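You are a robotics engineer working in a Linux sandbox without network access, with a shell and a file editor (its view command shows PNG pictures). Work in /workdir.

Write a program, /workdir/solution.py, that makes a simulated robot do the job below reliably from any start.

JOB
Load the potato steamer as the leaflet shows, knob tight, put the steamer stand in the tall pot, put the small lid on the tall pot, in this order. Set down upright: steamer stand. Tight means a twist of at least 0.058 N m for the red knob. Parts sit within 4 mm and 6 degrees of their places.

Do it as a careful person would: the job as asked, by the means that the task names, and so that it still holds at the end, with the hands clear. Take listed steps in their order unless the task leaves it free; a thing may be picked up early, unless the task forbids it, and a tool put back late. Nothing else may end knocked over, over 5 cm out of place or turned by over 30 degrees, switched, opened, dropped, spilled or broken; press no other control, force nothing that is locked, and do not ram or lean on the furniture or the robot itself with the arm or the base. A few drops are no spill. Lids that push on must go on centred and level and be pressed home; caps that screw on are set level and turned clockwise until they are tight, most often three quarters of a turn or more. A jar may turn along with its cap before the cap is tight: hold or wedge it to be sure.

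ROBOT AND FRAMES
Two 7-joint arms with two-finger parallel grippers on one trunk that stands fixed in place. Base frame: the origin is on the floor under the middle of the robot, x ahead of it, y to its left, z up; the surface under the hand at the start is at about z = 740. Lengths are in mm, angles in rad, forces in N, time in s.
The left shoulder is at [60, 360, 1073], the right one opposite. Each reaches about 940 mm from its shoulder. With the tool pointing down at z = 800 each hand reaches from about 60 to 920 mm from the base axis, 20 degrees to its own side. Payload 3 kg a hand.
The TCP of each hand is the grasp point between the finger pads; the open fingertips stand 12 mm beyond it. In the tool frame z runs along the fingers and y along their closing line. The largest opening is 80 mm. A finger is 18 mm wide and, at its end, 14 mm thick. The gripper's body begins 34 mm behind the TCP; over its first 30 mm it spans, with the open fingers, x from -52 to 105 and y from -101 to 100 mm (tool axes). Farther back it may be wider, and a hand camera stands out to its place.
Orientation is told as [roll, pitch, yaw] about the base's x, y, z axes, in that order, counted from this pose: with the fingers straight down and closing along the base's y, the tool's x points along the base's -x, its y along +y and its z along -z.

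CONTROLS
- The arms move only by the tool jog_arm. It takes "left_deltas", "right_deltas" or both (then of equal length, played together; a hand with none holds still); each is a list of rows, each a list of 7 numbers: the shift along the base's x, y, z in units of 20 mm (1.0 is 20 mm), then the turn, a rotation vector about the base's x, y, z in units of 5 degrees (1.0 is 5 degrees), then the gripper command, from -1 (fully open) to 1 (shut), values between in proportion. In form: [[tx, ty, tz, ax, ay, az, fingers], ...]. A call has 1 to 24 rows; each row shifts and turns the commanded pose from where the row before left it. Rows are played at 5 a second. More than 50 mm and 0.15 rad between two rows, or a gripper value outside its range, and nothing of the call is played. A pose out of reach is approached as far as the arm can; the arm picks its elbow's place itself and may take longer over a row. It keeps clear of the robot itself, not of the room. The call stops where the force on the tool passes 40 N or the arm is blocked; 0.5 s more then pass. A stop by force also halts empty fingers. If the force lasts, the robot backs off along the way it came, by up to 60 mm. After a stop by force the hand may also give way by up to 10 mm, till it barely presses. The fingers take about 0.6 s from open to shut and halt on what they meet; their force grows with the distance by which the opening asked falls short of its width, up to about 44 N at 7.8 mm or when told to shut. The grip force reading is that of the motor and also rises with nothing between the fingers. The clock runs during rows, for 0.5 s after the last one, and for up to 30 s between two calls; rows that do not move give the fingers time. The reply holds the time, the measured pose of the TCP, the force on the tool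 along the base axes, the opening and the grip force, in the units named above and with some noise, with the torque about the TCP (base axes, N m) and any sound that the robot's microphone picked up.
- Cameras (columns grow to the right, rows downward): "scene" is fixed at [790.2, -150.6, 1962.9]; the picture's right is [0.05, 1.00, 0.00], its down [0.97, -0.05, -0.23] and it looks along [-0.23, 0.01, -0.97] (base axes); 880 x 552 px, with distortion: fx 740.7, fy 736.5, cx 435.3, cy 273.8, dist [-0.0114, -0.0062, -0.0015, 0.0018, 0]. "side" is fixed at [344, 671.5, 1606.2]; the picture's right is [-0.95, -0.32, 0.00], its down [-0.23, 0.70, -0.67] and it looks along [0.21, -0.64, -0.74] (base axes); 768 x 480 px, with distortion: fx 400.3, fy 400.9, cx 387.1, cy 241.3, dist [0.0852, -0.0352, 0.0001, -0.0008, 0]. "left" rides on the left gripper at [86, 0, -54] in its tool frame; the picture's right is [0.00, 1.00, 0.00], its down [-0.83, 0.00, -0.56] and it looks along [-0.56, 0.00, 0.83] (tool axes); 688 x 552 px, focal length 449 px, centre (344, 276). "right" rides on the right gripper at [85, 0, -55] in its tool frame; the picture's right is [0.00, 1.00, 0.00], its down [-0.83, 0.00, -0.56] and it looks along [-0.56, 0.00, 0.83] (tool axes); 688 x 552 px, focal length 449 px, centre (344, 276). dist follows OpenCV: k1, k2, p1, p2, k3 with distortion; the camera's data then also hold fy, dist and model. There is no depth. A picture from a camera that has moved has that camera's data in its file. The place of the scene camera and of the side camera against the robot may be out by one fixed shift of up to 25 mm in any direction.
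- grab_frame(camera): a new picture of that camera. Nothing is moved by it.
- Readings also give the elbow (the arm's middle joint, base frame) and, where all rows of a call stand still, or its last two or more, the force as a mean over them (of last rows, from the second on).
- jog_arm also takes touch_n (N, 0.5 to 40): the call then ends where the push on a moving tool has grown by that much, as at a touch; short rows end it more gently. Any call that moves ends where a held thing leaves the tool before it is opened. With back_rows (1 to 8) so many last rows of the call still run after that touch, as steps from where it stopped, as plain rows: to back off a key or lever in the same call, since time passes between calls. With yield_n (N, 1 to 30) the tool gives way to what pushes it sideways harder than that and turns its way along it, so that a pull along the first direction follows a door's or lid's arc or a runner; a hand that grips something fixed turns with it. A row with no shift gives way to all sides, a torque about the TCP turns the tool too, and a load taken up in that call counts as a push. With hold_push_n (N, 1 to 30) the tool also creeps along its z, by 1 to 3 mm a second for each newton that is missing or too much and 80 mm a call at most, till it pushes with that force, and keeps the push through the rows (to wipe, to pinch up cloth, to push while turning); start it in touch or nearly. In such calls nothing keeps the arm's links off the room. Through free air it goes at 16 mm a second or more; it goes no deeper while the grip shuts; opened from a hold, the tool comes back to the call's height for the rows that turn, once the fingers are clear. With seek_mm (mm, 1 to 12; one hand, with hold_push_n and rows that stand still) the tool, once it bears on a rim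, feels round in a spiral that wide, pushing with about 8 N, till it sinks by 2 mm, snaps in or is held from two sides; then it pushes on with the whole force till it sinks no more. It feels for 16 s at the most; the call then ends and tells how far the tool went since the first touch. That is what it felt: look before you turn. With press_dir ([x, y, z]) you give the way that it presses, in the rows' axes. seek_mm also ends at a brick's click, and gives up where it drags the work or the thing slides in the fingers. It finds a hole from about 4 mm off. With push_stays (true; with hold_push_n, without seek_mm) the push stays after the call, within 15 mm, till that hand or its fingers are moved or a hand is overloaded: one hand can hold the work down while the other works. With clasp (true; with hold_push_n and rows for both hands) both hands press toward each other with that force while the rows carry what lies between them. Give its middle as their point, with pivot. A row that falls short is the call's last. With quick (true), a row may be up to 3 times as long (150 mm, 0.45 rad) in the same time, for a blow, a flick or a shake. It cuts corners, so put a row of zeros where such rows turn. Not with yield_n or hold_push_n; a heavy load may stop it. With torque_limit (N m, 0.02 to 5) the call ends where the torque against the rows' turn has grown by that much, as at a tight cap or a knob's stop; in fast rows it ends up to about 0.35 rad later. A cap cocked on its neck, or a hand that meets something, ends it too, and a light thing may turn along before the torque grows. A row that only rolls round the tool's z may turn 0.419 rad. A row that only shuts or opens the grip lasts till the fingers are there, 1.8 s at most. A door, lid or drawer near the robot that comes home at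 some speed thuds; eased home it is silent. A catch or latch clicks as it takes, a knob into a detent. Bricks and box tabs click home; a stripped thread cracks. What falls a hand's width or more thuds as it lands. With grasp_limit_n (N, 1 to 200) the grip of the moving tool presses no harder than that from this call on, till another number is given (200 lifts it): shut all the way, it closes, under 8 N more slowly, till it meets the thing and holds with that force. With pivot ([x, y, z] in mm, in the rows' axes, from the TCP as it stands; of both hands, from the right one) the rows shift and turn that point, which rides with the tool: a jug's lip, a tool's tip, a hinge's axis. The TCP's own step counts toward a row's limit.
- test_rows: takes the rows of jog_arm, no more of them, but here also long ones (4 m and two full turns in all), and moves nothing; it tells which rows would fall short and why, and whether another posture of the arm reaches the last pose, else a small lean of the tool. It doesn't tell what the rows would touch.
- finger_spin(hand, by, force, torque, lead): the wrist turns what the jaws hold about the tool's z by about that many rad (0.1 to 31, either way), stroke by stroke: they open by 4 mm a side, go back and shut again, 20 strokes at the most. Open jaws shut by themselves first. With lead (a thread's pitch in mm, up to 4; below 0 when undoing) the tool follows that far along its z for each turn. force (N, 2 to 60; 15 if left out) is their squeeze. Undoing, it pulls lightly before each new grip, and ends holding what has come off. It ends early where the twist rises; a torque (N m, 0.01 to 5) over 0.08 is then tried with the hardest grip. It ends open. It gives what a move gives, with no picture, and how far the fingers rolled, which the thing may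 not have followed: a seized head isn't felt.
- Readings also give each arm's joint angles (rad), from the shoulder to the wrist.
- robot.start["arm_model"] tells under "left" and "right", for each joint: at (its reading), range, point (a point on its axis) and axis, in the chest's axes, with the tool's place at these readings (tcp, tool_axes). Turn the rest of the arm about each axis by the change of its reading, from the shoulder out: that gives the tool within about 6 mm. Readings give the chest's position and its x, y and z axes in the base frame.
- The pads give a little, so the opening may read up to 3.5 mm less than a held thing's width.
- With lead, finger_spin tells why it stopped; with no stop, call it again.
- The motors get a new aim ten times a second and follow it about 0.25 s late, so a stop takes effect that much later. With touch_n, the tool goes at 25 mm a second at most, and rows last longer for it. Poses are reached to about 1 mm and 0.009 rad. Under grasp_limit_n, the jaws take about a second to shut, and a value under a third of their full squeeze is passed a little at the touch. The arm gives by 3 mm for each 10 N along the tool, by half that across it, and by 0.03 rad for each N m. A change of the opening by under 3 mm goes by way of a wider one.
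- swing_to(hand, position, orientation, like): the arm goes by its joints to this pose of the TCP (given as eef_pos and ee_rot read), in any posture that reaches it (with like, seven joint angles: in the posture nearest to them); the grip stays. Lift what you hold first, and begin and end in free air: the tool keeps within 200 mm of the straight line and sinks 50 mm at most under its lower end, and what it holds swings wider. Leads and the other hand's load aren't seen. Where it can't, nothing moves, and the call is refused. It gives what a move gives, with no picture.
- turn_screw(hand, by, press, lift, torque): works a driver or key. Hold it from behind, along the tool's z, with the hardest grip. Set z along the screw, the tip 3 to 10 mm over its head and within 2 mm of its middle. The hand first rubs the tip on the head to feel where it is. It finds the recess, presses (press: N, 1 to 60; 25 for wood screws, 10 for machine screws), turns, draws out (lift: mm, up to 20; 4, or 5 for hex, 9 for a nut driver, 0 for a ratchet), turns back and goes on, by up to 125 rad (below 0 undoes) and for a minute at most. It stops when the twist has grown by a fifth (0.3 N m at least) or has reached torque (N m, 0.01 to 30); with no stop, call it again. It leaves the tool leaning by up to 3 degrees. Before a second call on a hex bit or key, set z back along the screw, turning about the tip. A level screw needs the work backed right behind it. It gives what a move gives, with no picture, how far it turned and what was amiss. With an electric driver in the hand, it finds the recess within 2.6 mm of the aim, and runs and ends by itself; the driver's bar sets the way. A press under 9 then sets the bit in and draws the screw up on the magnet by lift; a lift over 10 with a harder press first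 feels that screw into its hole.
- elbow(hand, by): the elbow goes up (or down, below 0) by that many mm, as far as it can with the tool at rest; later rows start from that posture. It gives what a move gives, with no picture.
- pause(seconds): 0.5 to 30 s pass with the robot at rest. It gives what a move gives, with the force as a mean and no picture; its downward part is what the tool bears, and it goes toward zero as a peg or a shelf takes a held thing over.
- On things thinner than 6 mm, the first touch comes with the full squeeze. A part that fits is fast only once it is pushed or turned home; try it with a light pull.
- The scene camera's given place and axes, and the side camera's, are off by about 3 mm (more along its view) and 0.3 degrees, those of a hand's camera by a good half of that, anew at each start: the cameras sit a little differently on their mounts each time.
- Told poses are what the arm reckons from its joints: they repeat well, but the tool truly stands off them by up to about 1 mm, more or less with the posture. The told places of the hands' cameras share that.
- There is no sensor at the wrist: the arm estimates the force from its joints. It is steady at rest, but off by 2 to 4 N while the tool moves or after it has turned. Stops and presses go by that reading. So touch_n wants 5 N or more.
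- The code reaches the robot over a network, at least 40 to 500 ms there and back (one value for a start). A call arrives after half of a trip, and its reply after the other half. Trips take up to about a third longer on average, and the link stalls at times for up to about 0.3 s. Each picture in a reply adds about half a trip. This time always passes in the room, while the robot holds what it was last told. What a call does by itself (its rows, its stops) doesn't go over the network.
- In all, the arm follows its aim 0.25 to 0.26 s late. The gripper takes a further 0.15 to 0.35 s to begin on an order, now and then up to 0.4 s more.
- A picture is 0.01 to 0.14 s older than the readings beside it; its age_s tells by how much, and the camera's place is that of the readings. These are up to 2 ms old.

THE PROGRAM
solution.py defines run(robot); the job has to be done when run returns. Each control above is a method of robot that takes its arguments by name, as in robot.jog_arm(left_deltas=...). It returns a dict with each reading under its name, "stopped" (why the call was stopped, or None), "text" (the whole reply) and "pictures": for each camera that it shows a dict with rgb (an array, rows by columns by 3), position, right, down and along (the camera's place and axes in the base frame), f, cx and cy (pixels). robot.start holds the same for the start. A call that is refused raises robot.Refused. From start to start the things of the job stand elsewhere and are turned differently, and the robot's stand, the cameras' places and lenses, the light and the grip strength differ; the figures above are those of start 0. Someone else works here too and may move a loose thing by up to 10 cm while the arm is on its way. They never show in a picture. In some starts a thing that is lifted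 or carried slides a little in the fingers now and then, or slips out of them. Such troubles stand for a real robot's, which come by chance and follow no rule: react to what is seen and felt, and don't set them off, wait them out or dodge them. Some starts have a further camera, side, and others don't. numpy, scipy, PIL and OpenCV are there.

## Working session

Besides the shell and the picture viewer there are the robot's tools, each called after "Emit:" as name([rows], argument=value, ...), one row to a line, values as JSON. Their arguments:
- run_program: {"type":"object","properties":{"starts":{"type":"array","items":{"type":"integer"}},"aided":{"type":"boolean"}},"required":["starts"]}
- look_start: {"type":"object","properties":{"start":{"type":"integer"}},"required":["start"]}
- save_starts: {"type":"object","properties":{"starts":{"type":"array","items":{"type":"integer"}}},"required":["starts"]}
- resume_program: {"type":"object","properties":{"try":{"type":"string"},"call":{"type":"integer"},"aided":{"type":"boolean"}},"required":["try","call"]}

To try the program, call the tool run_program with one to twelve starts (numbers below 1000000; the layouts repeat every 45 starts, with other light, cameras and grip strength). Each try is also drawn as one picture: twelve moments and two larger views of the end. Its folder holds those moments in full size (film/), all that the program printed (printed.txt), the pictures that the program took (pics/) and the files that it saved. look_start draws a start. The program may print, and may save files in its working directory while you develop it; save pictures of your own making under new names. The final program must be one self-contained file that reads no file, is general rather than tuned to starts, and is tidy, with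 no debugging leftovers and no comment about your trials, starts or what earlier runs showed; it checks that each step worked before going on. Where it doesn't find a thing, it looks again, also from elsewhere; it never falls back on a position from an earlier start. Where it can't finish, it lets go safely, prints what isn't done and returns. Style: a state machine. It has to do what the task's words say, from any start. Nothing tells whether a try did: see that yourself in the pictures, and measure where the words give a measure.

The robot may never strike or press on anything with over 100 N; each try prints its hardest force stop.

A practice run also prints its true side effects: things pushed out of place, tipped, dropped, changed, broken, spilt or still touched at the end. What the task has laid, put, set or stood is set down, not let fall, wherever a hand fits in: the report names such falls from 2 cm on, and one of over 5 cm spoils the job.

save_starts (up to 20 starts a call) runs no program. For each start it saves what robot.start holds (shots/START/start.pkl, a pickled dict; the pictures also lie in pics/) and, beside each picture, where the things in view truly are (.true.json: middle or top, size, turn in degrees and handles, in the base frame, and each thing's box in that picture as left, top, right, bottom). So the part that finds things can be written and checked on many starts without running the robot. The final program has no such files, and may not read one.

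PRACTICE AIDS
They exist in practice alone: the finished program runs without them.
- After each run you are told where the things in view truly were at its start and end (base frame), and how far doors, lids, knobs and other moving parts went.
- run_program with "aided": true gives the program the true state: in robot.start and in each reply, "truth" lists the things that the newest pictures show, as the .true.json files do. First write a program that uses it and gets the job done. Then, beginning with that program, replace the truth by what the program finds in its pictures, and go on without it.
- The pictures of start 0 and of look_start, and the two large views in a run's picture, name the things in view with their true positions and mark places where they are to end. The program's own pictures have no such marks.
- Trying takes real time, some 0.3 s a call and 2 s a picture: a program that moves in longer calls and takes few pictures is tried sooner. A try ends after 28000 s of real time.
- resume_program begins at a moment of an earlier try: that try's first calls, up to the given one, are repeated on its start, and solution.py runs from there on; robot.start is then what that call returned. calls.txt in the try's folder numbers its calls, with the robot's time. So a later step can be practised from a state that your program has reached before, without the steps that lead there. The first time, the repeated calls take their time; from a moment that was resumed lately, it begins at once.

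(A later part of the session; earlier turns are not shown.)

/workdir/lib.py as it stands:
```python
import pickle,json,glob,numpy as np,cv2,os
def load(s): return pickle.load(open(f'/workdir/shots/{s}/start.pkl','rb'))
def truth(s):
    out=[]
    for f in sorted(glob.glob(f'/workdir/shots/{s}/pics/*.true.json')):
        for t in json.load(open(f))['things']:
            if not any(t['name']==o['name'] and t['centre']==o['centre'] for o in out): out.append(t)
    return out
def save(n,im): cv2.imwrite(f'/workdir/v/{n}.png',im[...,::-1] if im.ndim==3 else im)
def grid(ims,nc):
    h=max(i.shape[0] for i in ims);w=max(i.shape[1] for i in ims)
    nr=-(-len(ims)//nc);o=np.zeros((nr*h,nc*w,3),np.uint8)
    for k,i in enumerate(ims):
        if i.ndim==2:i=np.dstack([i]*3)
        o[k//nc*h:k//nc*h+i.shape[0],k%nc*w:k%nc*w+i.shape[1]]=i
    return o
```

View /workdir/v/leaf.png

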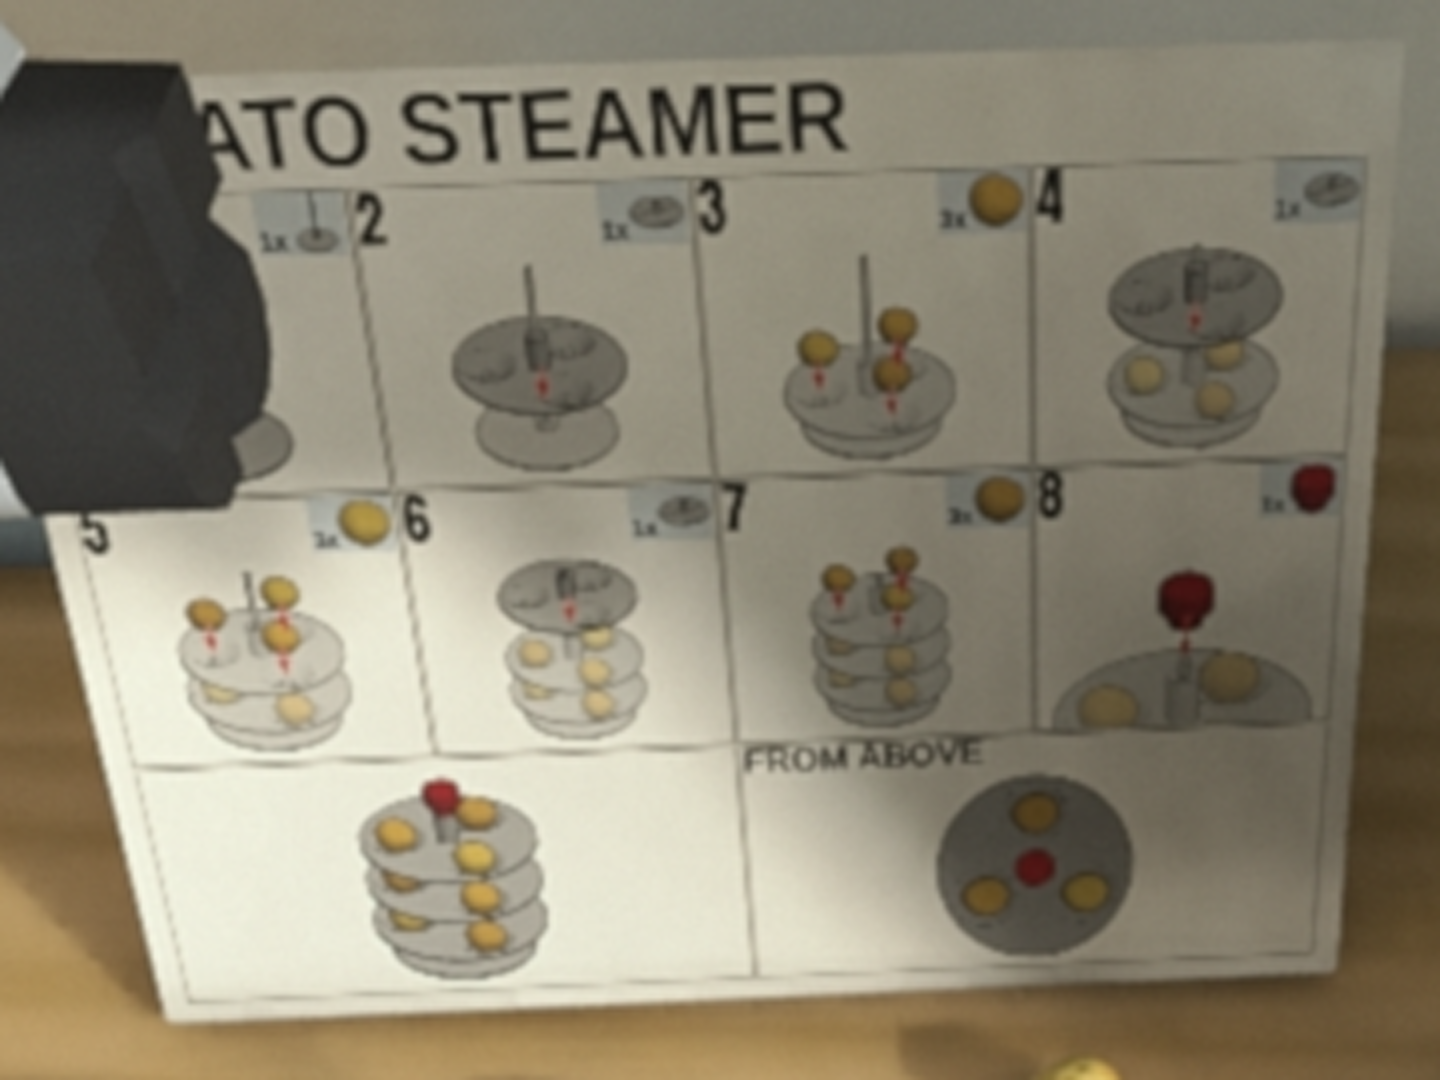

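View /workdir/v/sc0.png

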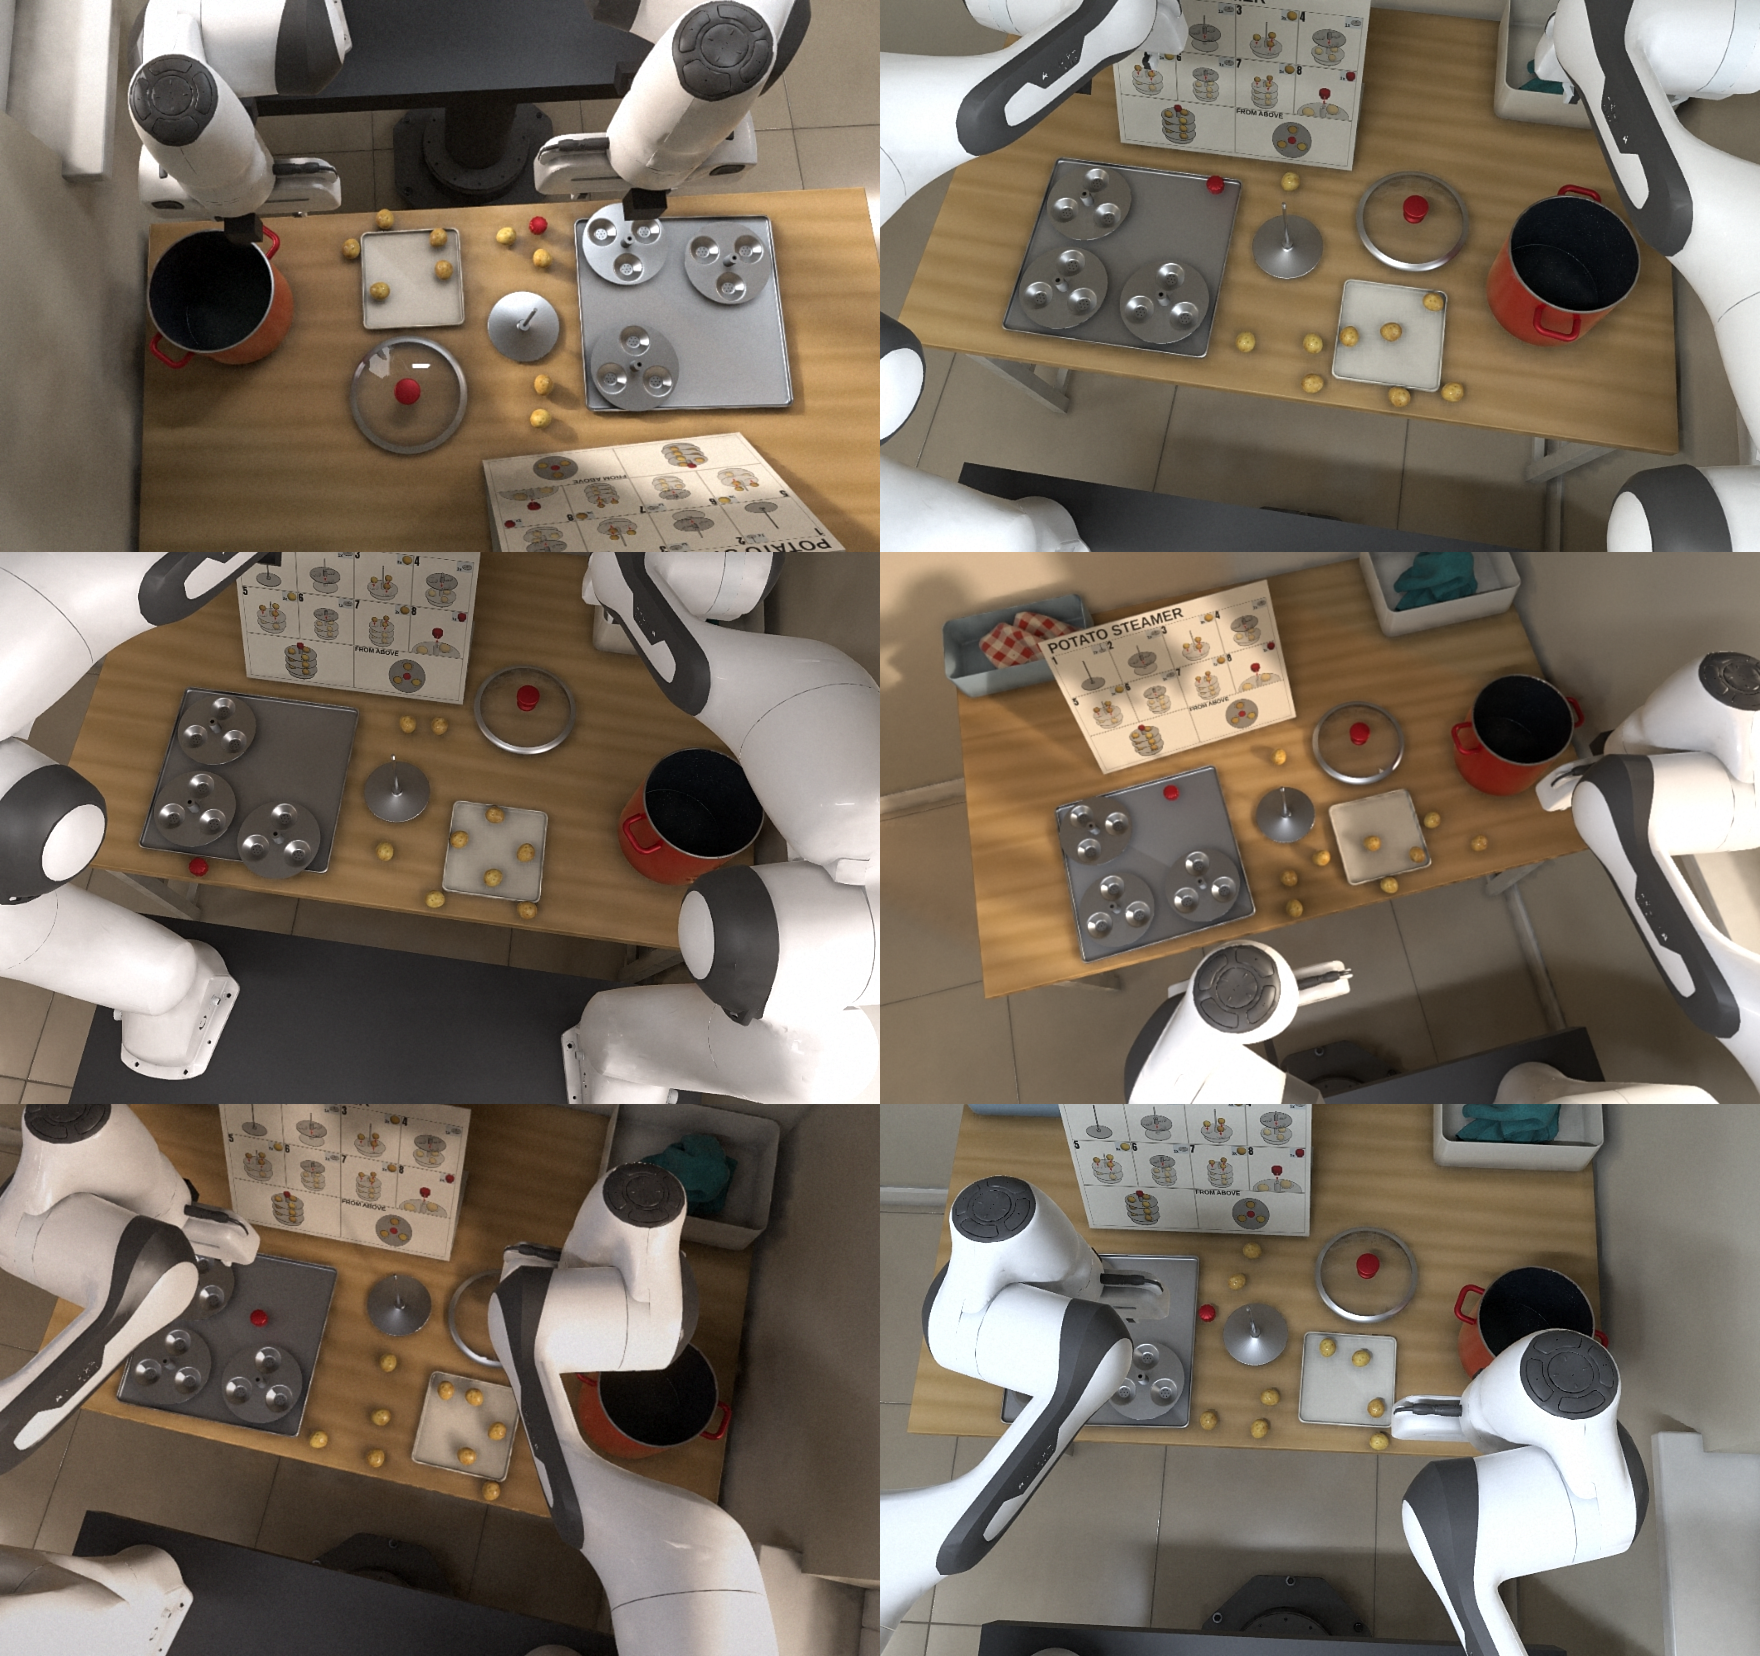

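View /workdir/v/sc3.png

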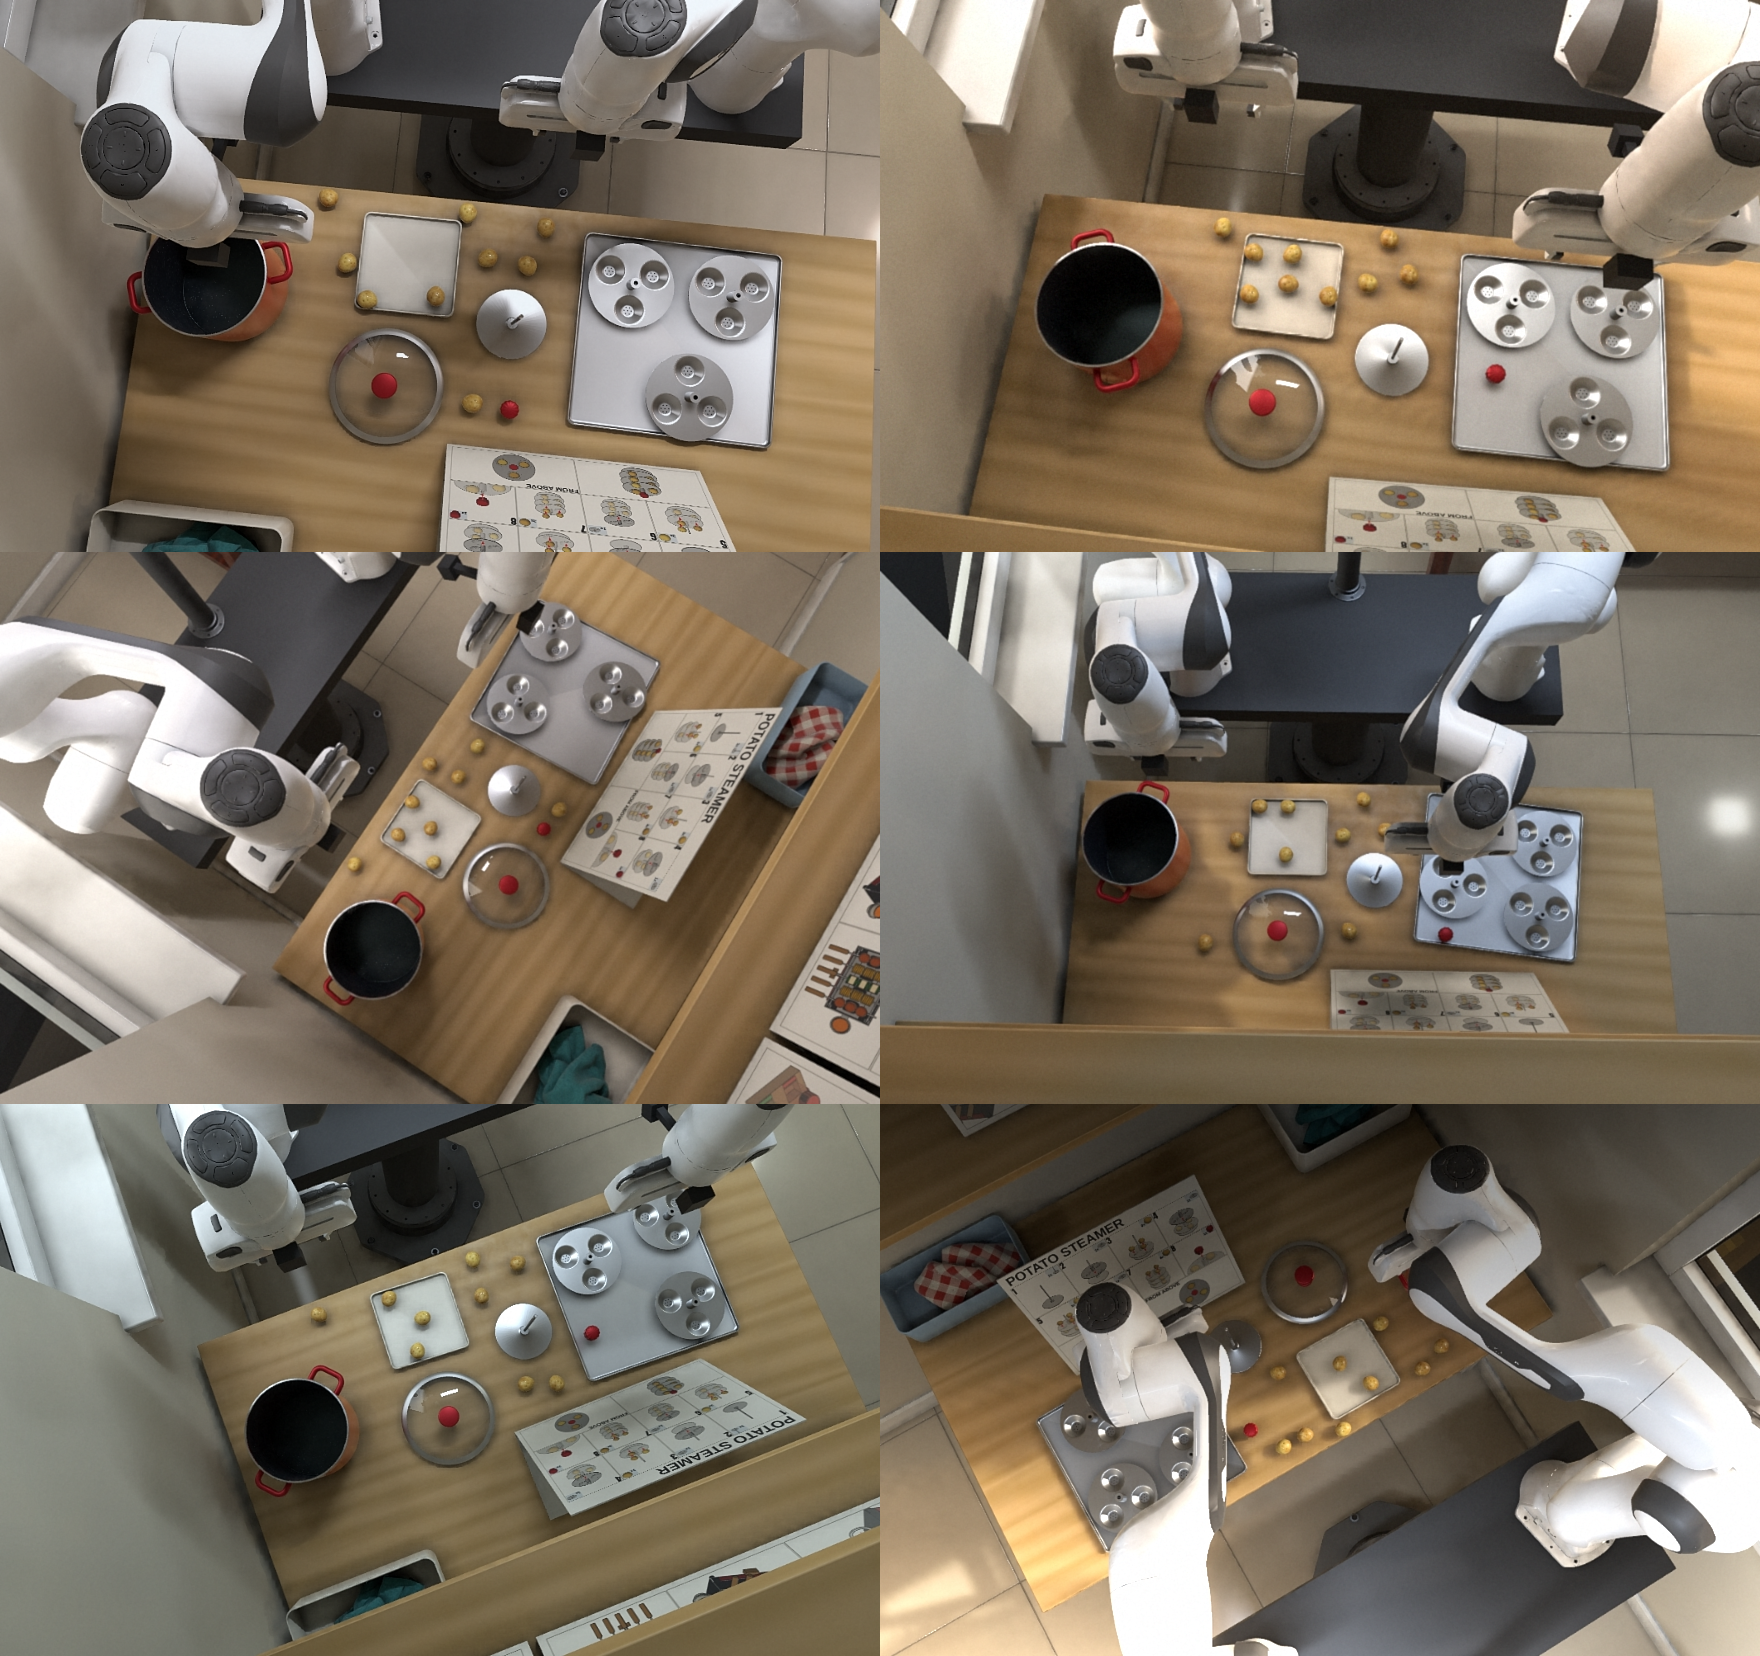

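```bash
cd /workdir; python3 -c "
from lib import *
save('side',grid([load(s)['pictures']['side']['rgb'] for s in [2,3,7,9,22,27]],2))
"
```

```text
(no output)
```

View /workdir/v/side.png

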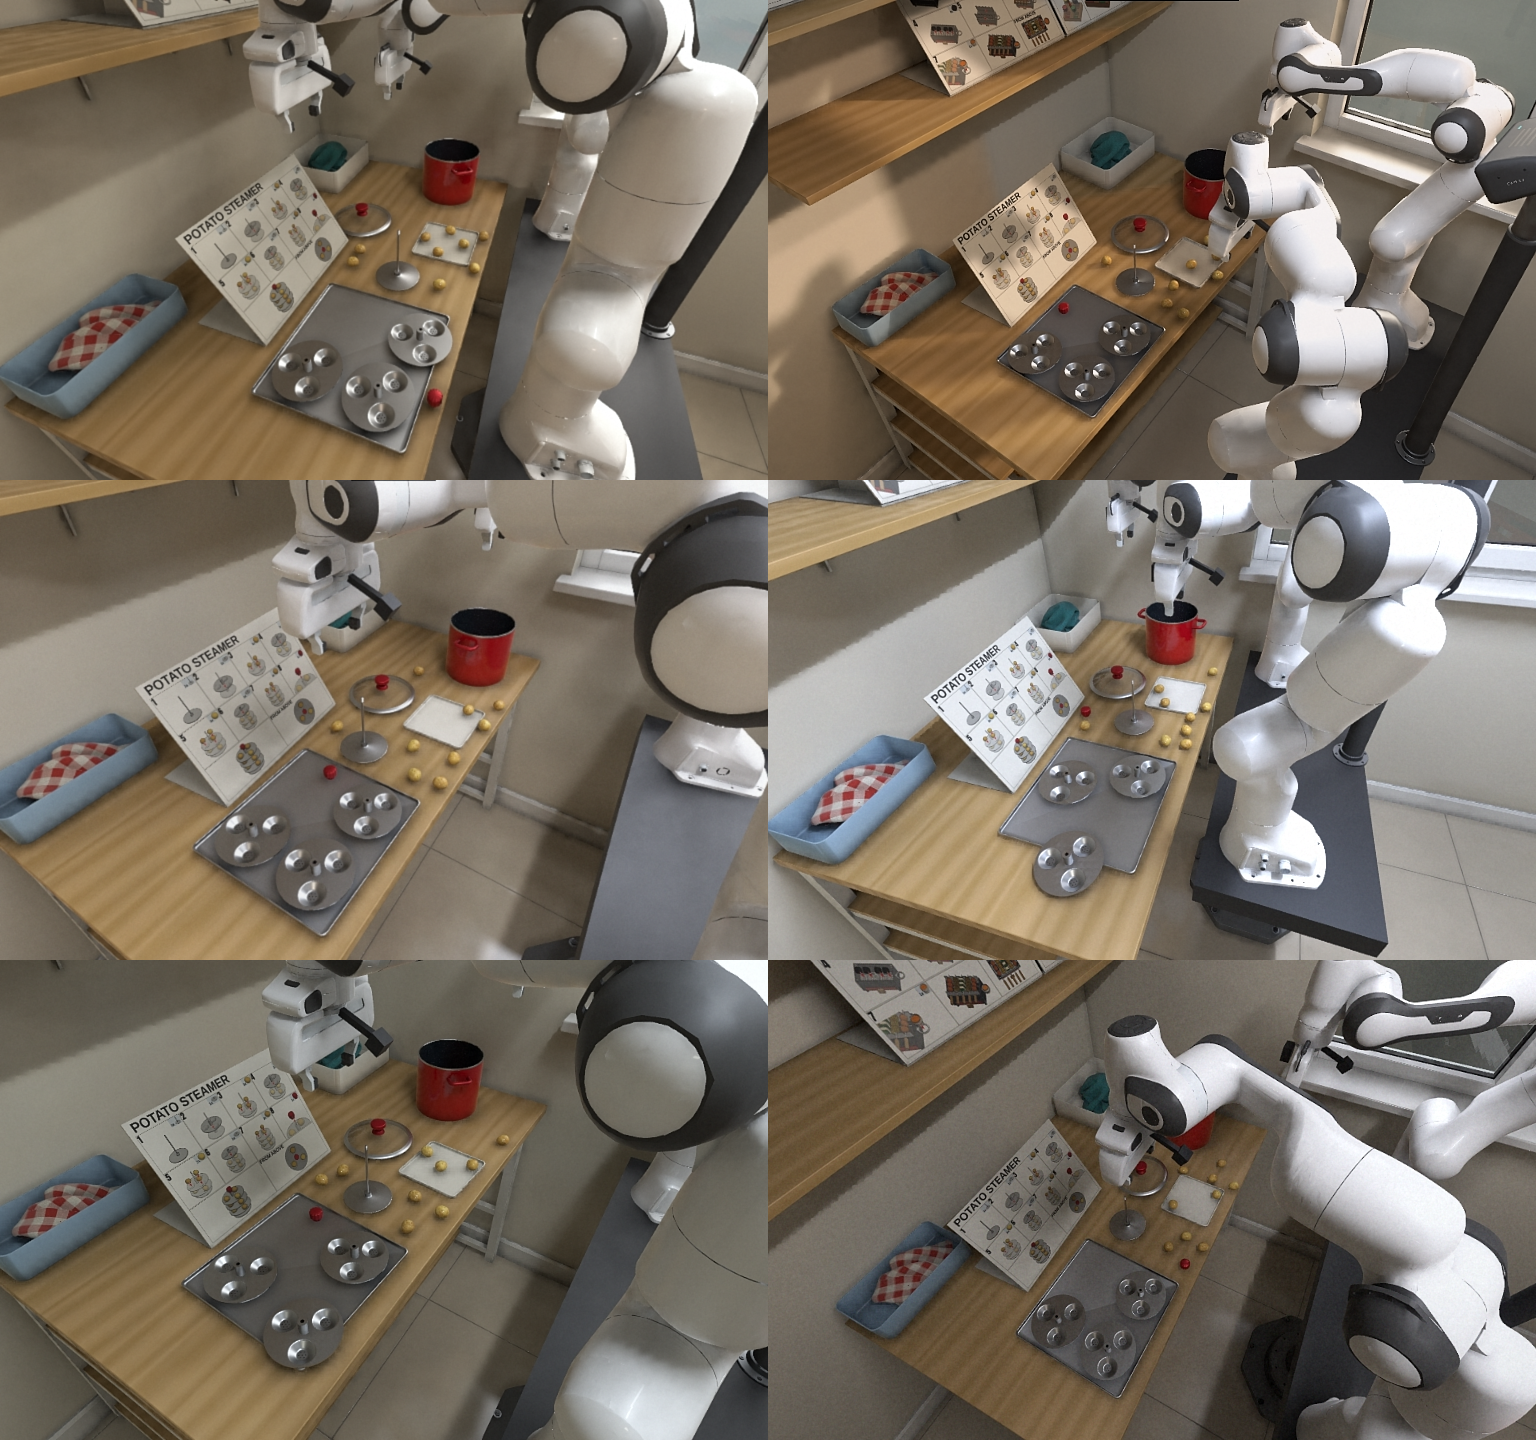

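```bash
cd /workdir; mkdir -p dev; cat > dev/base.py <<'E'
import numpy as np, cv2, pickle, time
from scipy.spatial.transform import Rotation as Rot
R0=np.diag([-1.,1,-1])
def Rz(d): return Rot.from_euler('z',d,degrees=True).as_matrix()
def Ry(d): return Rot.from_euler('y',d,degrees=True).as_matrix()
def Rx(d): return Rot.from_euler('x',d,degrees=True).as_matrix()
def ori(yaw,tilt=0): return Rz(yaw)@Ry(tilt)@R0
class Bot:
    def __init__(s,robot):
        s.r=robot; s.last=robot.start; s.g={'left':-1,'right':-1}; s.n=0
        s.truth=robot.start.get('truth')
    def pose(s,h):
        return np.array(s.last[h+'_eef_pos']),Rot.from_euler('xyz',s.last[h+'_ee_rot']).as_matrix()@R0
    def call(s,name,**k):
        r=getattr(s.r,name)(**k)
        if 'left_eef_pos' in r or 'right_eef_pos' in r: s.last={**s.last,**r}
        if r.get('truth'): s.truth=r['truth']
        if r.get('stopped'): print('STOP',name,r['stopped'])
        return r
    def move(s,h,p=None,R=None,step=40,n=None,tail=0,**k):
        p0,Rc=s.pose(h)
        p=p0 if p is None else np.array(p,float); R=Rc if R is None else R
        rv=Rot.from_matrix(R@Rc.T).as_rotvec()
        n=n or int(max(1,np.ceil(np.linalg.norm(p-p0)/step),np.ceil(np.linalg.norm(rv)/0.14)))
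        row=[float(a) for a in [*((p-p0)/n/20),*(np.degrees(rv)/n/5),s.g[h]]]
        while n>0:
            m=min(n,24-tail);n-=m
            r=s.call('jog_arm',**{h+'_deltas':[row]*m+[[0]*6+[s.g[h]]]*(tail if n==0 else 0)},**k)
            if r.get('stopped'): break
        return r
    def grip(s,h,w,n=2,**k):
        s.g[h]=float(np.clip(1-w/40,-1,1))
        return s.call('jog_arm',**{h+'_deltas':[[0]*6+[s.g[h]]]*n},**k)
    def st(s,h,tag=''):
        L=s.last;print(tag,'t',L['t'],L[h+'_eef_pos'],L[h+'_ee_rot'],'F',L[h+'_wrist_force'],'T',L[h+'_wrist_torque'],'gap',L[h+'_finger_gap'],L[h+'_grasp_force'],L[h+'_joint angles'])
    def pic(s,c,tag=''):
        r=s.call('grab_frame',camera=c); p=dict(r['pictures'][c]); p['truth']=r.get('truth'); p['read']={k:v for k,v in s.last.items() if k not in('pictures','truth','arm_model')}
        p['cam']=c
        pickle.dump(p,open(f'p{s.n:03d}_{tag}.pkl','wb')); s.n+=1
        return p
    def view(s,h,target,R,d):
        a=R@np.array([-.561,0,.828]); c=np.array(target,float)-a*d
        return s.move(h,c-R@np.array([86,0,-54]),R)
    def things(s,n): return [t for t in s.r.start['truth'] if n in t['name']]
E
cat > dev/e1.py <<'E'
def run(robot):
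    b=Bot(robot)
    print(robot.start['truth'])
    t=time.time()
    r=b.view('left',[513,361,765],ori(0,34),220); print(r['text'],r.keys(),list(r.get('pictures',{})),time.time()-t)
    b.pic('left','plate_top'); print(b.last['text'])
    b.view('left',[513,361,765],ori(0,0),170);b.st('left');b.pic('left','plate_34')
    b.view('left',[513,361,765],ori(-60,-25),230);b.st('left');b.pic('left','plate_59')
    b.move('left',[500,300,1000],ori(-60,0))
    b.view('left',[603,8,820],ori(-70,-25),290);b.st('left');b.pic('left','stand_59')
    b.move('left',[540,100,1000],ori(-30,0))
    b.view('left',[603,8,880],ori(0,0),160);b.st('left');b.pic('left','stand_34')
    b.view('left',[603,8,880],ori(0,34),170);b.st('left');b.pic('left','stand_top')
    b.view('left',[880,150,800],ori(0,-10),330);b.st('left');b.pic('left','leaf')
    b.move('left',[430,60,1000],ori(0,0))
    b.view('left',[431,46,755],ori(0,0),150);b.st('left');b.pic('left','knob_34')
    b.view('left',[431,46,755],ori(0,-25),190);b.st('left');b.pic('left','knob_59')
    b.move('left',[430,60,1000],ori(0,0))
    b.move('left',[500,200,1050],ori(0,0))
    b.view('right',[705,-190,770],ori(0,0),260);b.st('right');b.pic('right','lid')
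    b.move('right',[500,-250,1050],ori(0,0))
    b.view('right',[549,-470,900],ori(0,15),280);b.st('right');b.pic('right','pot')
    b.move('right',[500,-250,1050],ori(0,0))
    b.move('right',[500,-200,1100],ori(90,-20))
    b.view('right',[480,200,1100],ori(90,-56),330);b.st('right');b.pic('right','hand')
    b.pic('side','hand')
E
cat dev/base.py dev/e1.py > solution.py
```

```text
(no output)
```

Emit:
run_program(starts=[0], aided=true)

```text
start 0: the program ran to its end; ended at 43 s after 33 calls; force stops 0; side effects: none; picture: runs/003_start0/film.png
truly, at the start (base frame, mm): steamer stand middle [603.0, 8.0, 819.0], turned -86.0 degrees; steaming plate middle [513.0, 361.0, 765.0], turned -92.0 degrees; scrubbed potato middle [489.0, 48.0, 754.0], turned 27.0 degrees; scrubbed potato middle [447.0, -10.0, 754.0], turned 105.0 degrees; scrubbed potato middle [445.0, -127.0, 758.0], turned 149.0 degrees; steaming plate middle [470.0, 191.0, 765.0], turned -90.0 degrees; scrubbed potato middle [757.0, 22.0, 754.0], turned -70.0 degrees; scrubbed potato middle [704.0, 32.0, 754.0], turned 179.0 degrees; scrubbed potato middle [404.0, -217.0, 754.0], turned 7.0 degrees; steaming plate middle [681.0, 183.0, 765.0], turned 83.0 degrees; scrubbed potato middle [501.0, -120.0, 758.0], turned -169.0 degrees; scrubbed potato middle [454.0, -277.0, 754.0], turned -8.0 degrees; scrubbed potato middle [532.0, -230.0, 758.0], turned 83.0 degrees; red knob middle [431.0, 46.0, 753.0], turned -175.0 degrees; tall pot middle [549.0, -470.0, 824.0], turned -129.0 degrees; small lid middle [705.0, -190.0, 771.0], turned 1.0 degrees
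truly, at the end (base frame, mm): steamer stand middle [560.0, 1.0, 819.0], turned -83.0 degrees; steaming plate middle [513.0, 361.0, 765.0], turned -92.0 degrees; scrubbed potato middle [489.0, 48.0, 754.0], turned 27.0 degrees; scrubbed potato middle [447.0, -10.0, 754.0], turned 105.0 degrees; scrubbed potato middle [445.0, -127.0, 758.0], turned 149.0 degrees; steaming plate middle [470.0, 191.0, 765.0], turned -90.0 degrees; scrubbed potato middle [757.0, 22.0, 754.0], turned -70.0 degrees; scrubbed potato middle [704.0, 32.0, 754.0], turned 179.0 degrees; scrubbed potato middle [404.0, -217.0, 754.0], turned 7.0 degrees; steaming plate middle [681.0, 183.0, 765.0], turned 83.0 degrees; scrubbed potato middle [501.0, -120.0, 758.0], turned -169.0 degrees; scrubbed potato middle [454.0, -277.0, 754.0], turned -8.0 degrees; scrubbed potato middle [532.0, -230.0, 758.0], turned 83.0 degrees; red knob middle [431.0, 46.0, 753.0], turned -175.0 degrees; tall pot middle [549.0, -470.0, 824.0], turned -129.0 degrees; small lid middle [705.0, -190.0, 771.0], turned 1.0 degrees
 360.7, 893.3]
left_ee_rot: [-0.005, 0.592, -0.003]
left_wrist_force: [-0.4, -3.4, -2.8]
left_wrist_torque: [0.38, 0.08, -0.32]
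left_finger_gap: 80.1
left_grasp_force: 0.1
left_joint angles: [0.131, 0.431, -0.145, 1.927, 0.054, 1.381, -0.047]
left_elbow: [265.9, 344.9, 1325.9]
right_eef_pos: [516.1, -338.7, 1167.0]
right_ee_rot: [-0.002, 0.0, 0.003]
right_wrist_force: [-0.2, -0.5, 1.5]
right_wrist_torque: [-0.07, 0.1, -0.07]
right_finger_gap: 80.1
right_grasp_force: 0.0
right_joint angles: [0.045, -0.326, 0.002, 2.171, -0.002, 1.295, 0.045]
right_elbow: [37.0, -360.9, 1399.2]
left joints allow a turn about the tool's z of: [4.363, -2.793]
chest position: [-0.2, -0.2, 1072.9]
chest axes: [[1.0, 0.0, 0.0003], [0.0, 1.0, 0.0003], [-0.0003, -0.0003, 1.0]]
 t 4.8 [503.8, 361.4, 851.0] [0.002, 0.003, 0.002] F [-2.0, 0.5, -0.2] T [0.05, -0.25, 0.06] gap 80.1 0.1 [0.154, 0.136, -0.148, 2.585, 0.044, 0.424, -0.031]
 t 7.4 [465.5, 444.8, 871.3] [0.002, -0.438, -1.053] F [-4.0, 2.0, 4.3] T [0.06, -0.21, 0.31] gap 80.1 0.0 [-0.202, 0.017, -0.061, 2.669, 0.939, 0.536, -2.155]
 t 11.0 [552.0, 147.8, 956.4] [-0.004, -0.436, -1.22] F [-3.2, 5.6, 4.0] T [-0.19, -0.22, 0.37] gap 80.1 0.1 [0.049, 0.054, 0.332, 2.405, 0.695, 0.489, -1.431]
 t 14.8 [599.2, 8.3, 957.5] [-0.005, 0.007, 0.0] F [-1.6, -1.2, -0.8] T [0.18, -0.05, -0.1] gap 80.1 0.1 [0.323, 0.421, 0.281, 1.812, -0.131, 0.93, 0.66]
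 t 16.8 [643.6, 7.7, 957.0] [-0.003, 0.586, 0.0] F [0.5, 0.1, -2.3] T [0.07, 0.3, -0.04] gap 80.1 0.1 [0.325, 1.037, 0.305, 0.756, 0.038, 1.881, 0.557]
 t 18.8 [744.2, 150.1, 999.0] [-0.002, -0.167, 0.0] F [-1.1, 0.5, -1.0] T [-0.09, -0.14, 0.02] gap 80.1 0.1 [0.157, 0.503, 0.18, 1.602, -0.175, 0.89, 0.407]
 t 23.1 [432.9, 46.3, 825.6] [0.0, 0.003, 0.0] F [-1.9, 2.4, 0.5] T [-0.32, -0.17, -0.05] gap 80.1 0.0 [0.367, 0.311, 0.302, 2.431, -0.218, 0.426, 0.855]
 t 24.7 [368.3, 45.7, 839.9] [-0.002, -0.436, 0.003] F [-0.9, 2.0, 0.4] T [-0.12, 0.15, -0.14] gap 80.1 0.1 [0.911, 0.164, -0.171, 2.599, -1.381, 0.267, 2.079]
 t 30.4 [644.7, -189.7, 931.4] [-0.002, 0.002, 0.003] F [-0.9, 0.3, 0.5] T [-0.21, -0.04, 0.22] gap 80.1 0.1 [0.171, 0.353, 0.119, 1.976, -0.058, 0.819, 0.319]
 t 35.5 [526.8, -469.9, 1091.1] [0.002, 0.256, 0.007] F [-1.5, 0.2, 0.9] T [-0.09, -0.21, 0.25] gap 80.1 0.1 [-0.061, -0.068, -0.145, 2.056, -0.063, 1.405, -0.192]
 t 42.2 [479.5, -37.7, 1140.7] [0.009, -0.981, 1.564] F [1.6, 0.7, 0.6] T [-0.17, 0.49, 0.49] gap 80.1 0.1 [0.682, -0.262, -0.211, 2.363, 1.15, 0.887, -1.815]
```

```bash
cd /workdir; ls runs/003_start0 runs/003_start0/pics; cat runs/003_start0/calls.txt | cut -c1-200 | head -8; grep -n "dict_keys" runs/003_start0/printed.txt | cut -c1-900;  python3 -c "
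from lib import *
fs=sorted(glob.glob('runs/003_start0/**/p0*.pkl',recursive=True))
P=[pickle.load(open(f,'rb')) for f in fs]
for f,p in zip(fs,P): print(f,[t['centre'] for t in p['truth'] if 'stand' in t['name']])
save('a',grid([p['rgb'] for p in P[:6]],3));save('b',grid([p['rgb'] for p in P[6:12]],3))
"
```

```text
runs/003_start0:
calls.txt
film
film.png
p000_plate_top.pkl
p001_plate_34.pkl
p002_plate_59.pkl
p003_stand_59.pkl
p004_stand_34.pkl
p005_stand_top.pkl
p006_leaf.pkl
p007_knob_34.pkl
p008_knob_59.pkl
p009_lid.pkl
p010_pot.pkl
p011_hand.pkl
p012_hand.pkl
pics
printed.txt
solution.py

runs/003_start0/pics:
000_left.json
000_left.png
000_right.json
000_right.png
000_scene.json
000_scene.png
000_side.json
000_side.png
002_left.json
002_left.png
004_left.json
004_left.png
007_left.json
007_left.png
010_left.json
010_left.png
014_left.json
014_left.png
016_left.json
016_left.png
019_left.json
019_left.png
022_left.json
022_left.png
025_left.json
025_left.png
030_right.json
030_right.png
034_right.json
034_right.png
039_right.json
039_right.png
040_side.json
040_side.png
1 3.0 s jog_arm
2 3.2 s grab_frame
3 4.8 s jog_arm
4 5.0 s grab_frame
5 7.4 s jog_arm
6 7.5 s grab_frame
7 9.4 s jog_arm
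8 11.0 s jog_arm
21:chest axes: [[1.0, 0.0, 0.0003], [0.0, 1.0, 0.0003], [-0.0003, -0.0003, 1.0]] dict_keys(['stopped', 'text', 't', 'left_eef_pos', 'left_ee_rot', 'left_wrist_force', 'left_wrist_torque', 'left_finger_gap', 'left_grasp_force', 'left_joint angles', 'left_elbow', 'right_eef_pos', 'right_ee_rot', 'right_wrist_force', 'right_wrist_torque', 'right_finger_gap', 'right_grasp_force', 'right_joint angles', 'right_elbow', "left joints allow a turn about the tool's z of", 'chest position', 'chest axes', 'truth', 'pictures']) [] 3.165302276611328
runs/003_start0/p000_plate_top.pkl [[603.0, 8.0, 819.0]]
runs/003_start0/p001_plate_34.pkl [[603.0, 8.0, 819.0]]
runs/003_start0/p002_plate_59.pkl [[603.0, 8.0, 819.0]]
runs/003_start0/p003_stand_59.pkl [[603.0, 8.0, 819.0]]
runs/003_start0/p004_stand_34.pkl [[603.0, 8.0, 819.0]]
runs/003_start0/p005_stand_top.pkl [[603.0, 8.0, 819.0]]
runs/003_start0/p006_leaf.pkl [[560.0, 1.0, 819.0]]
runs/003_start0/p007_knob_34.pkl [[560.0, 1.0, 819.0]]
runs/003_start0/p008_knob_59.pkl [[560.0, 1.0, 819.0]]
runs/003_start0/p009_lid.pkl [[560.0, 1.0, 819.0]]
runs/003_start0/p010_pot.pkl [[560.0, 1.0, 819.0]]
runs/003_start0/p011_hand.pkl [[560.0, 1.0, 819.0]]
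runs/003_start0/p012_hand.pkl [[560.0, 1.0, 819.0]]
```

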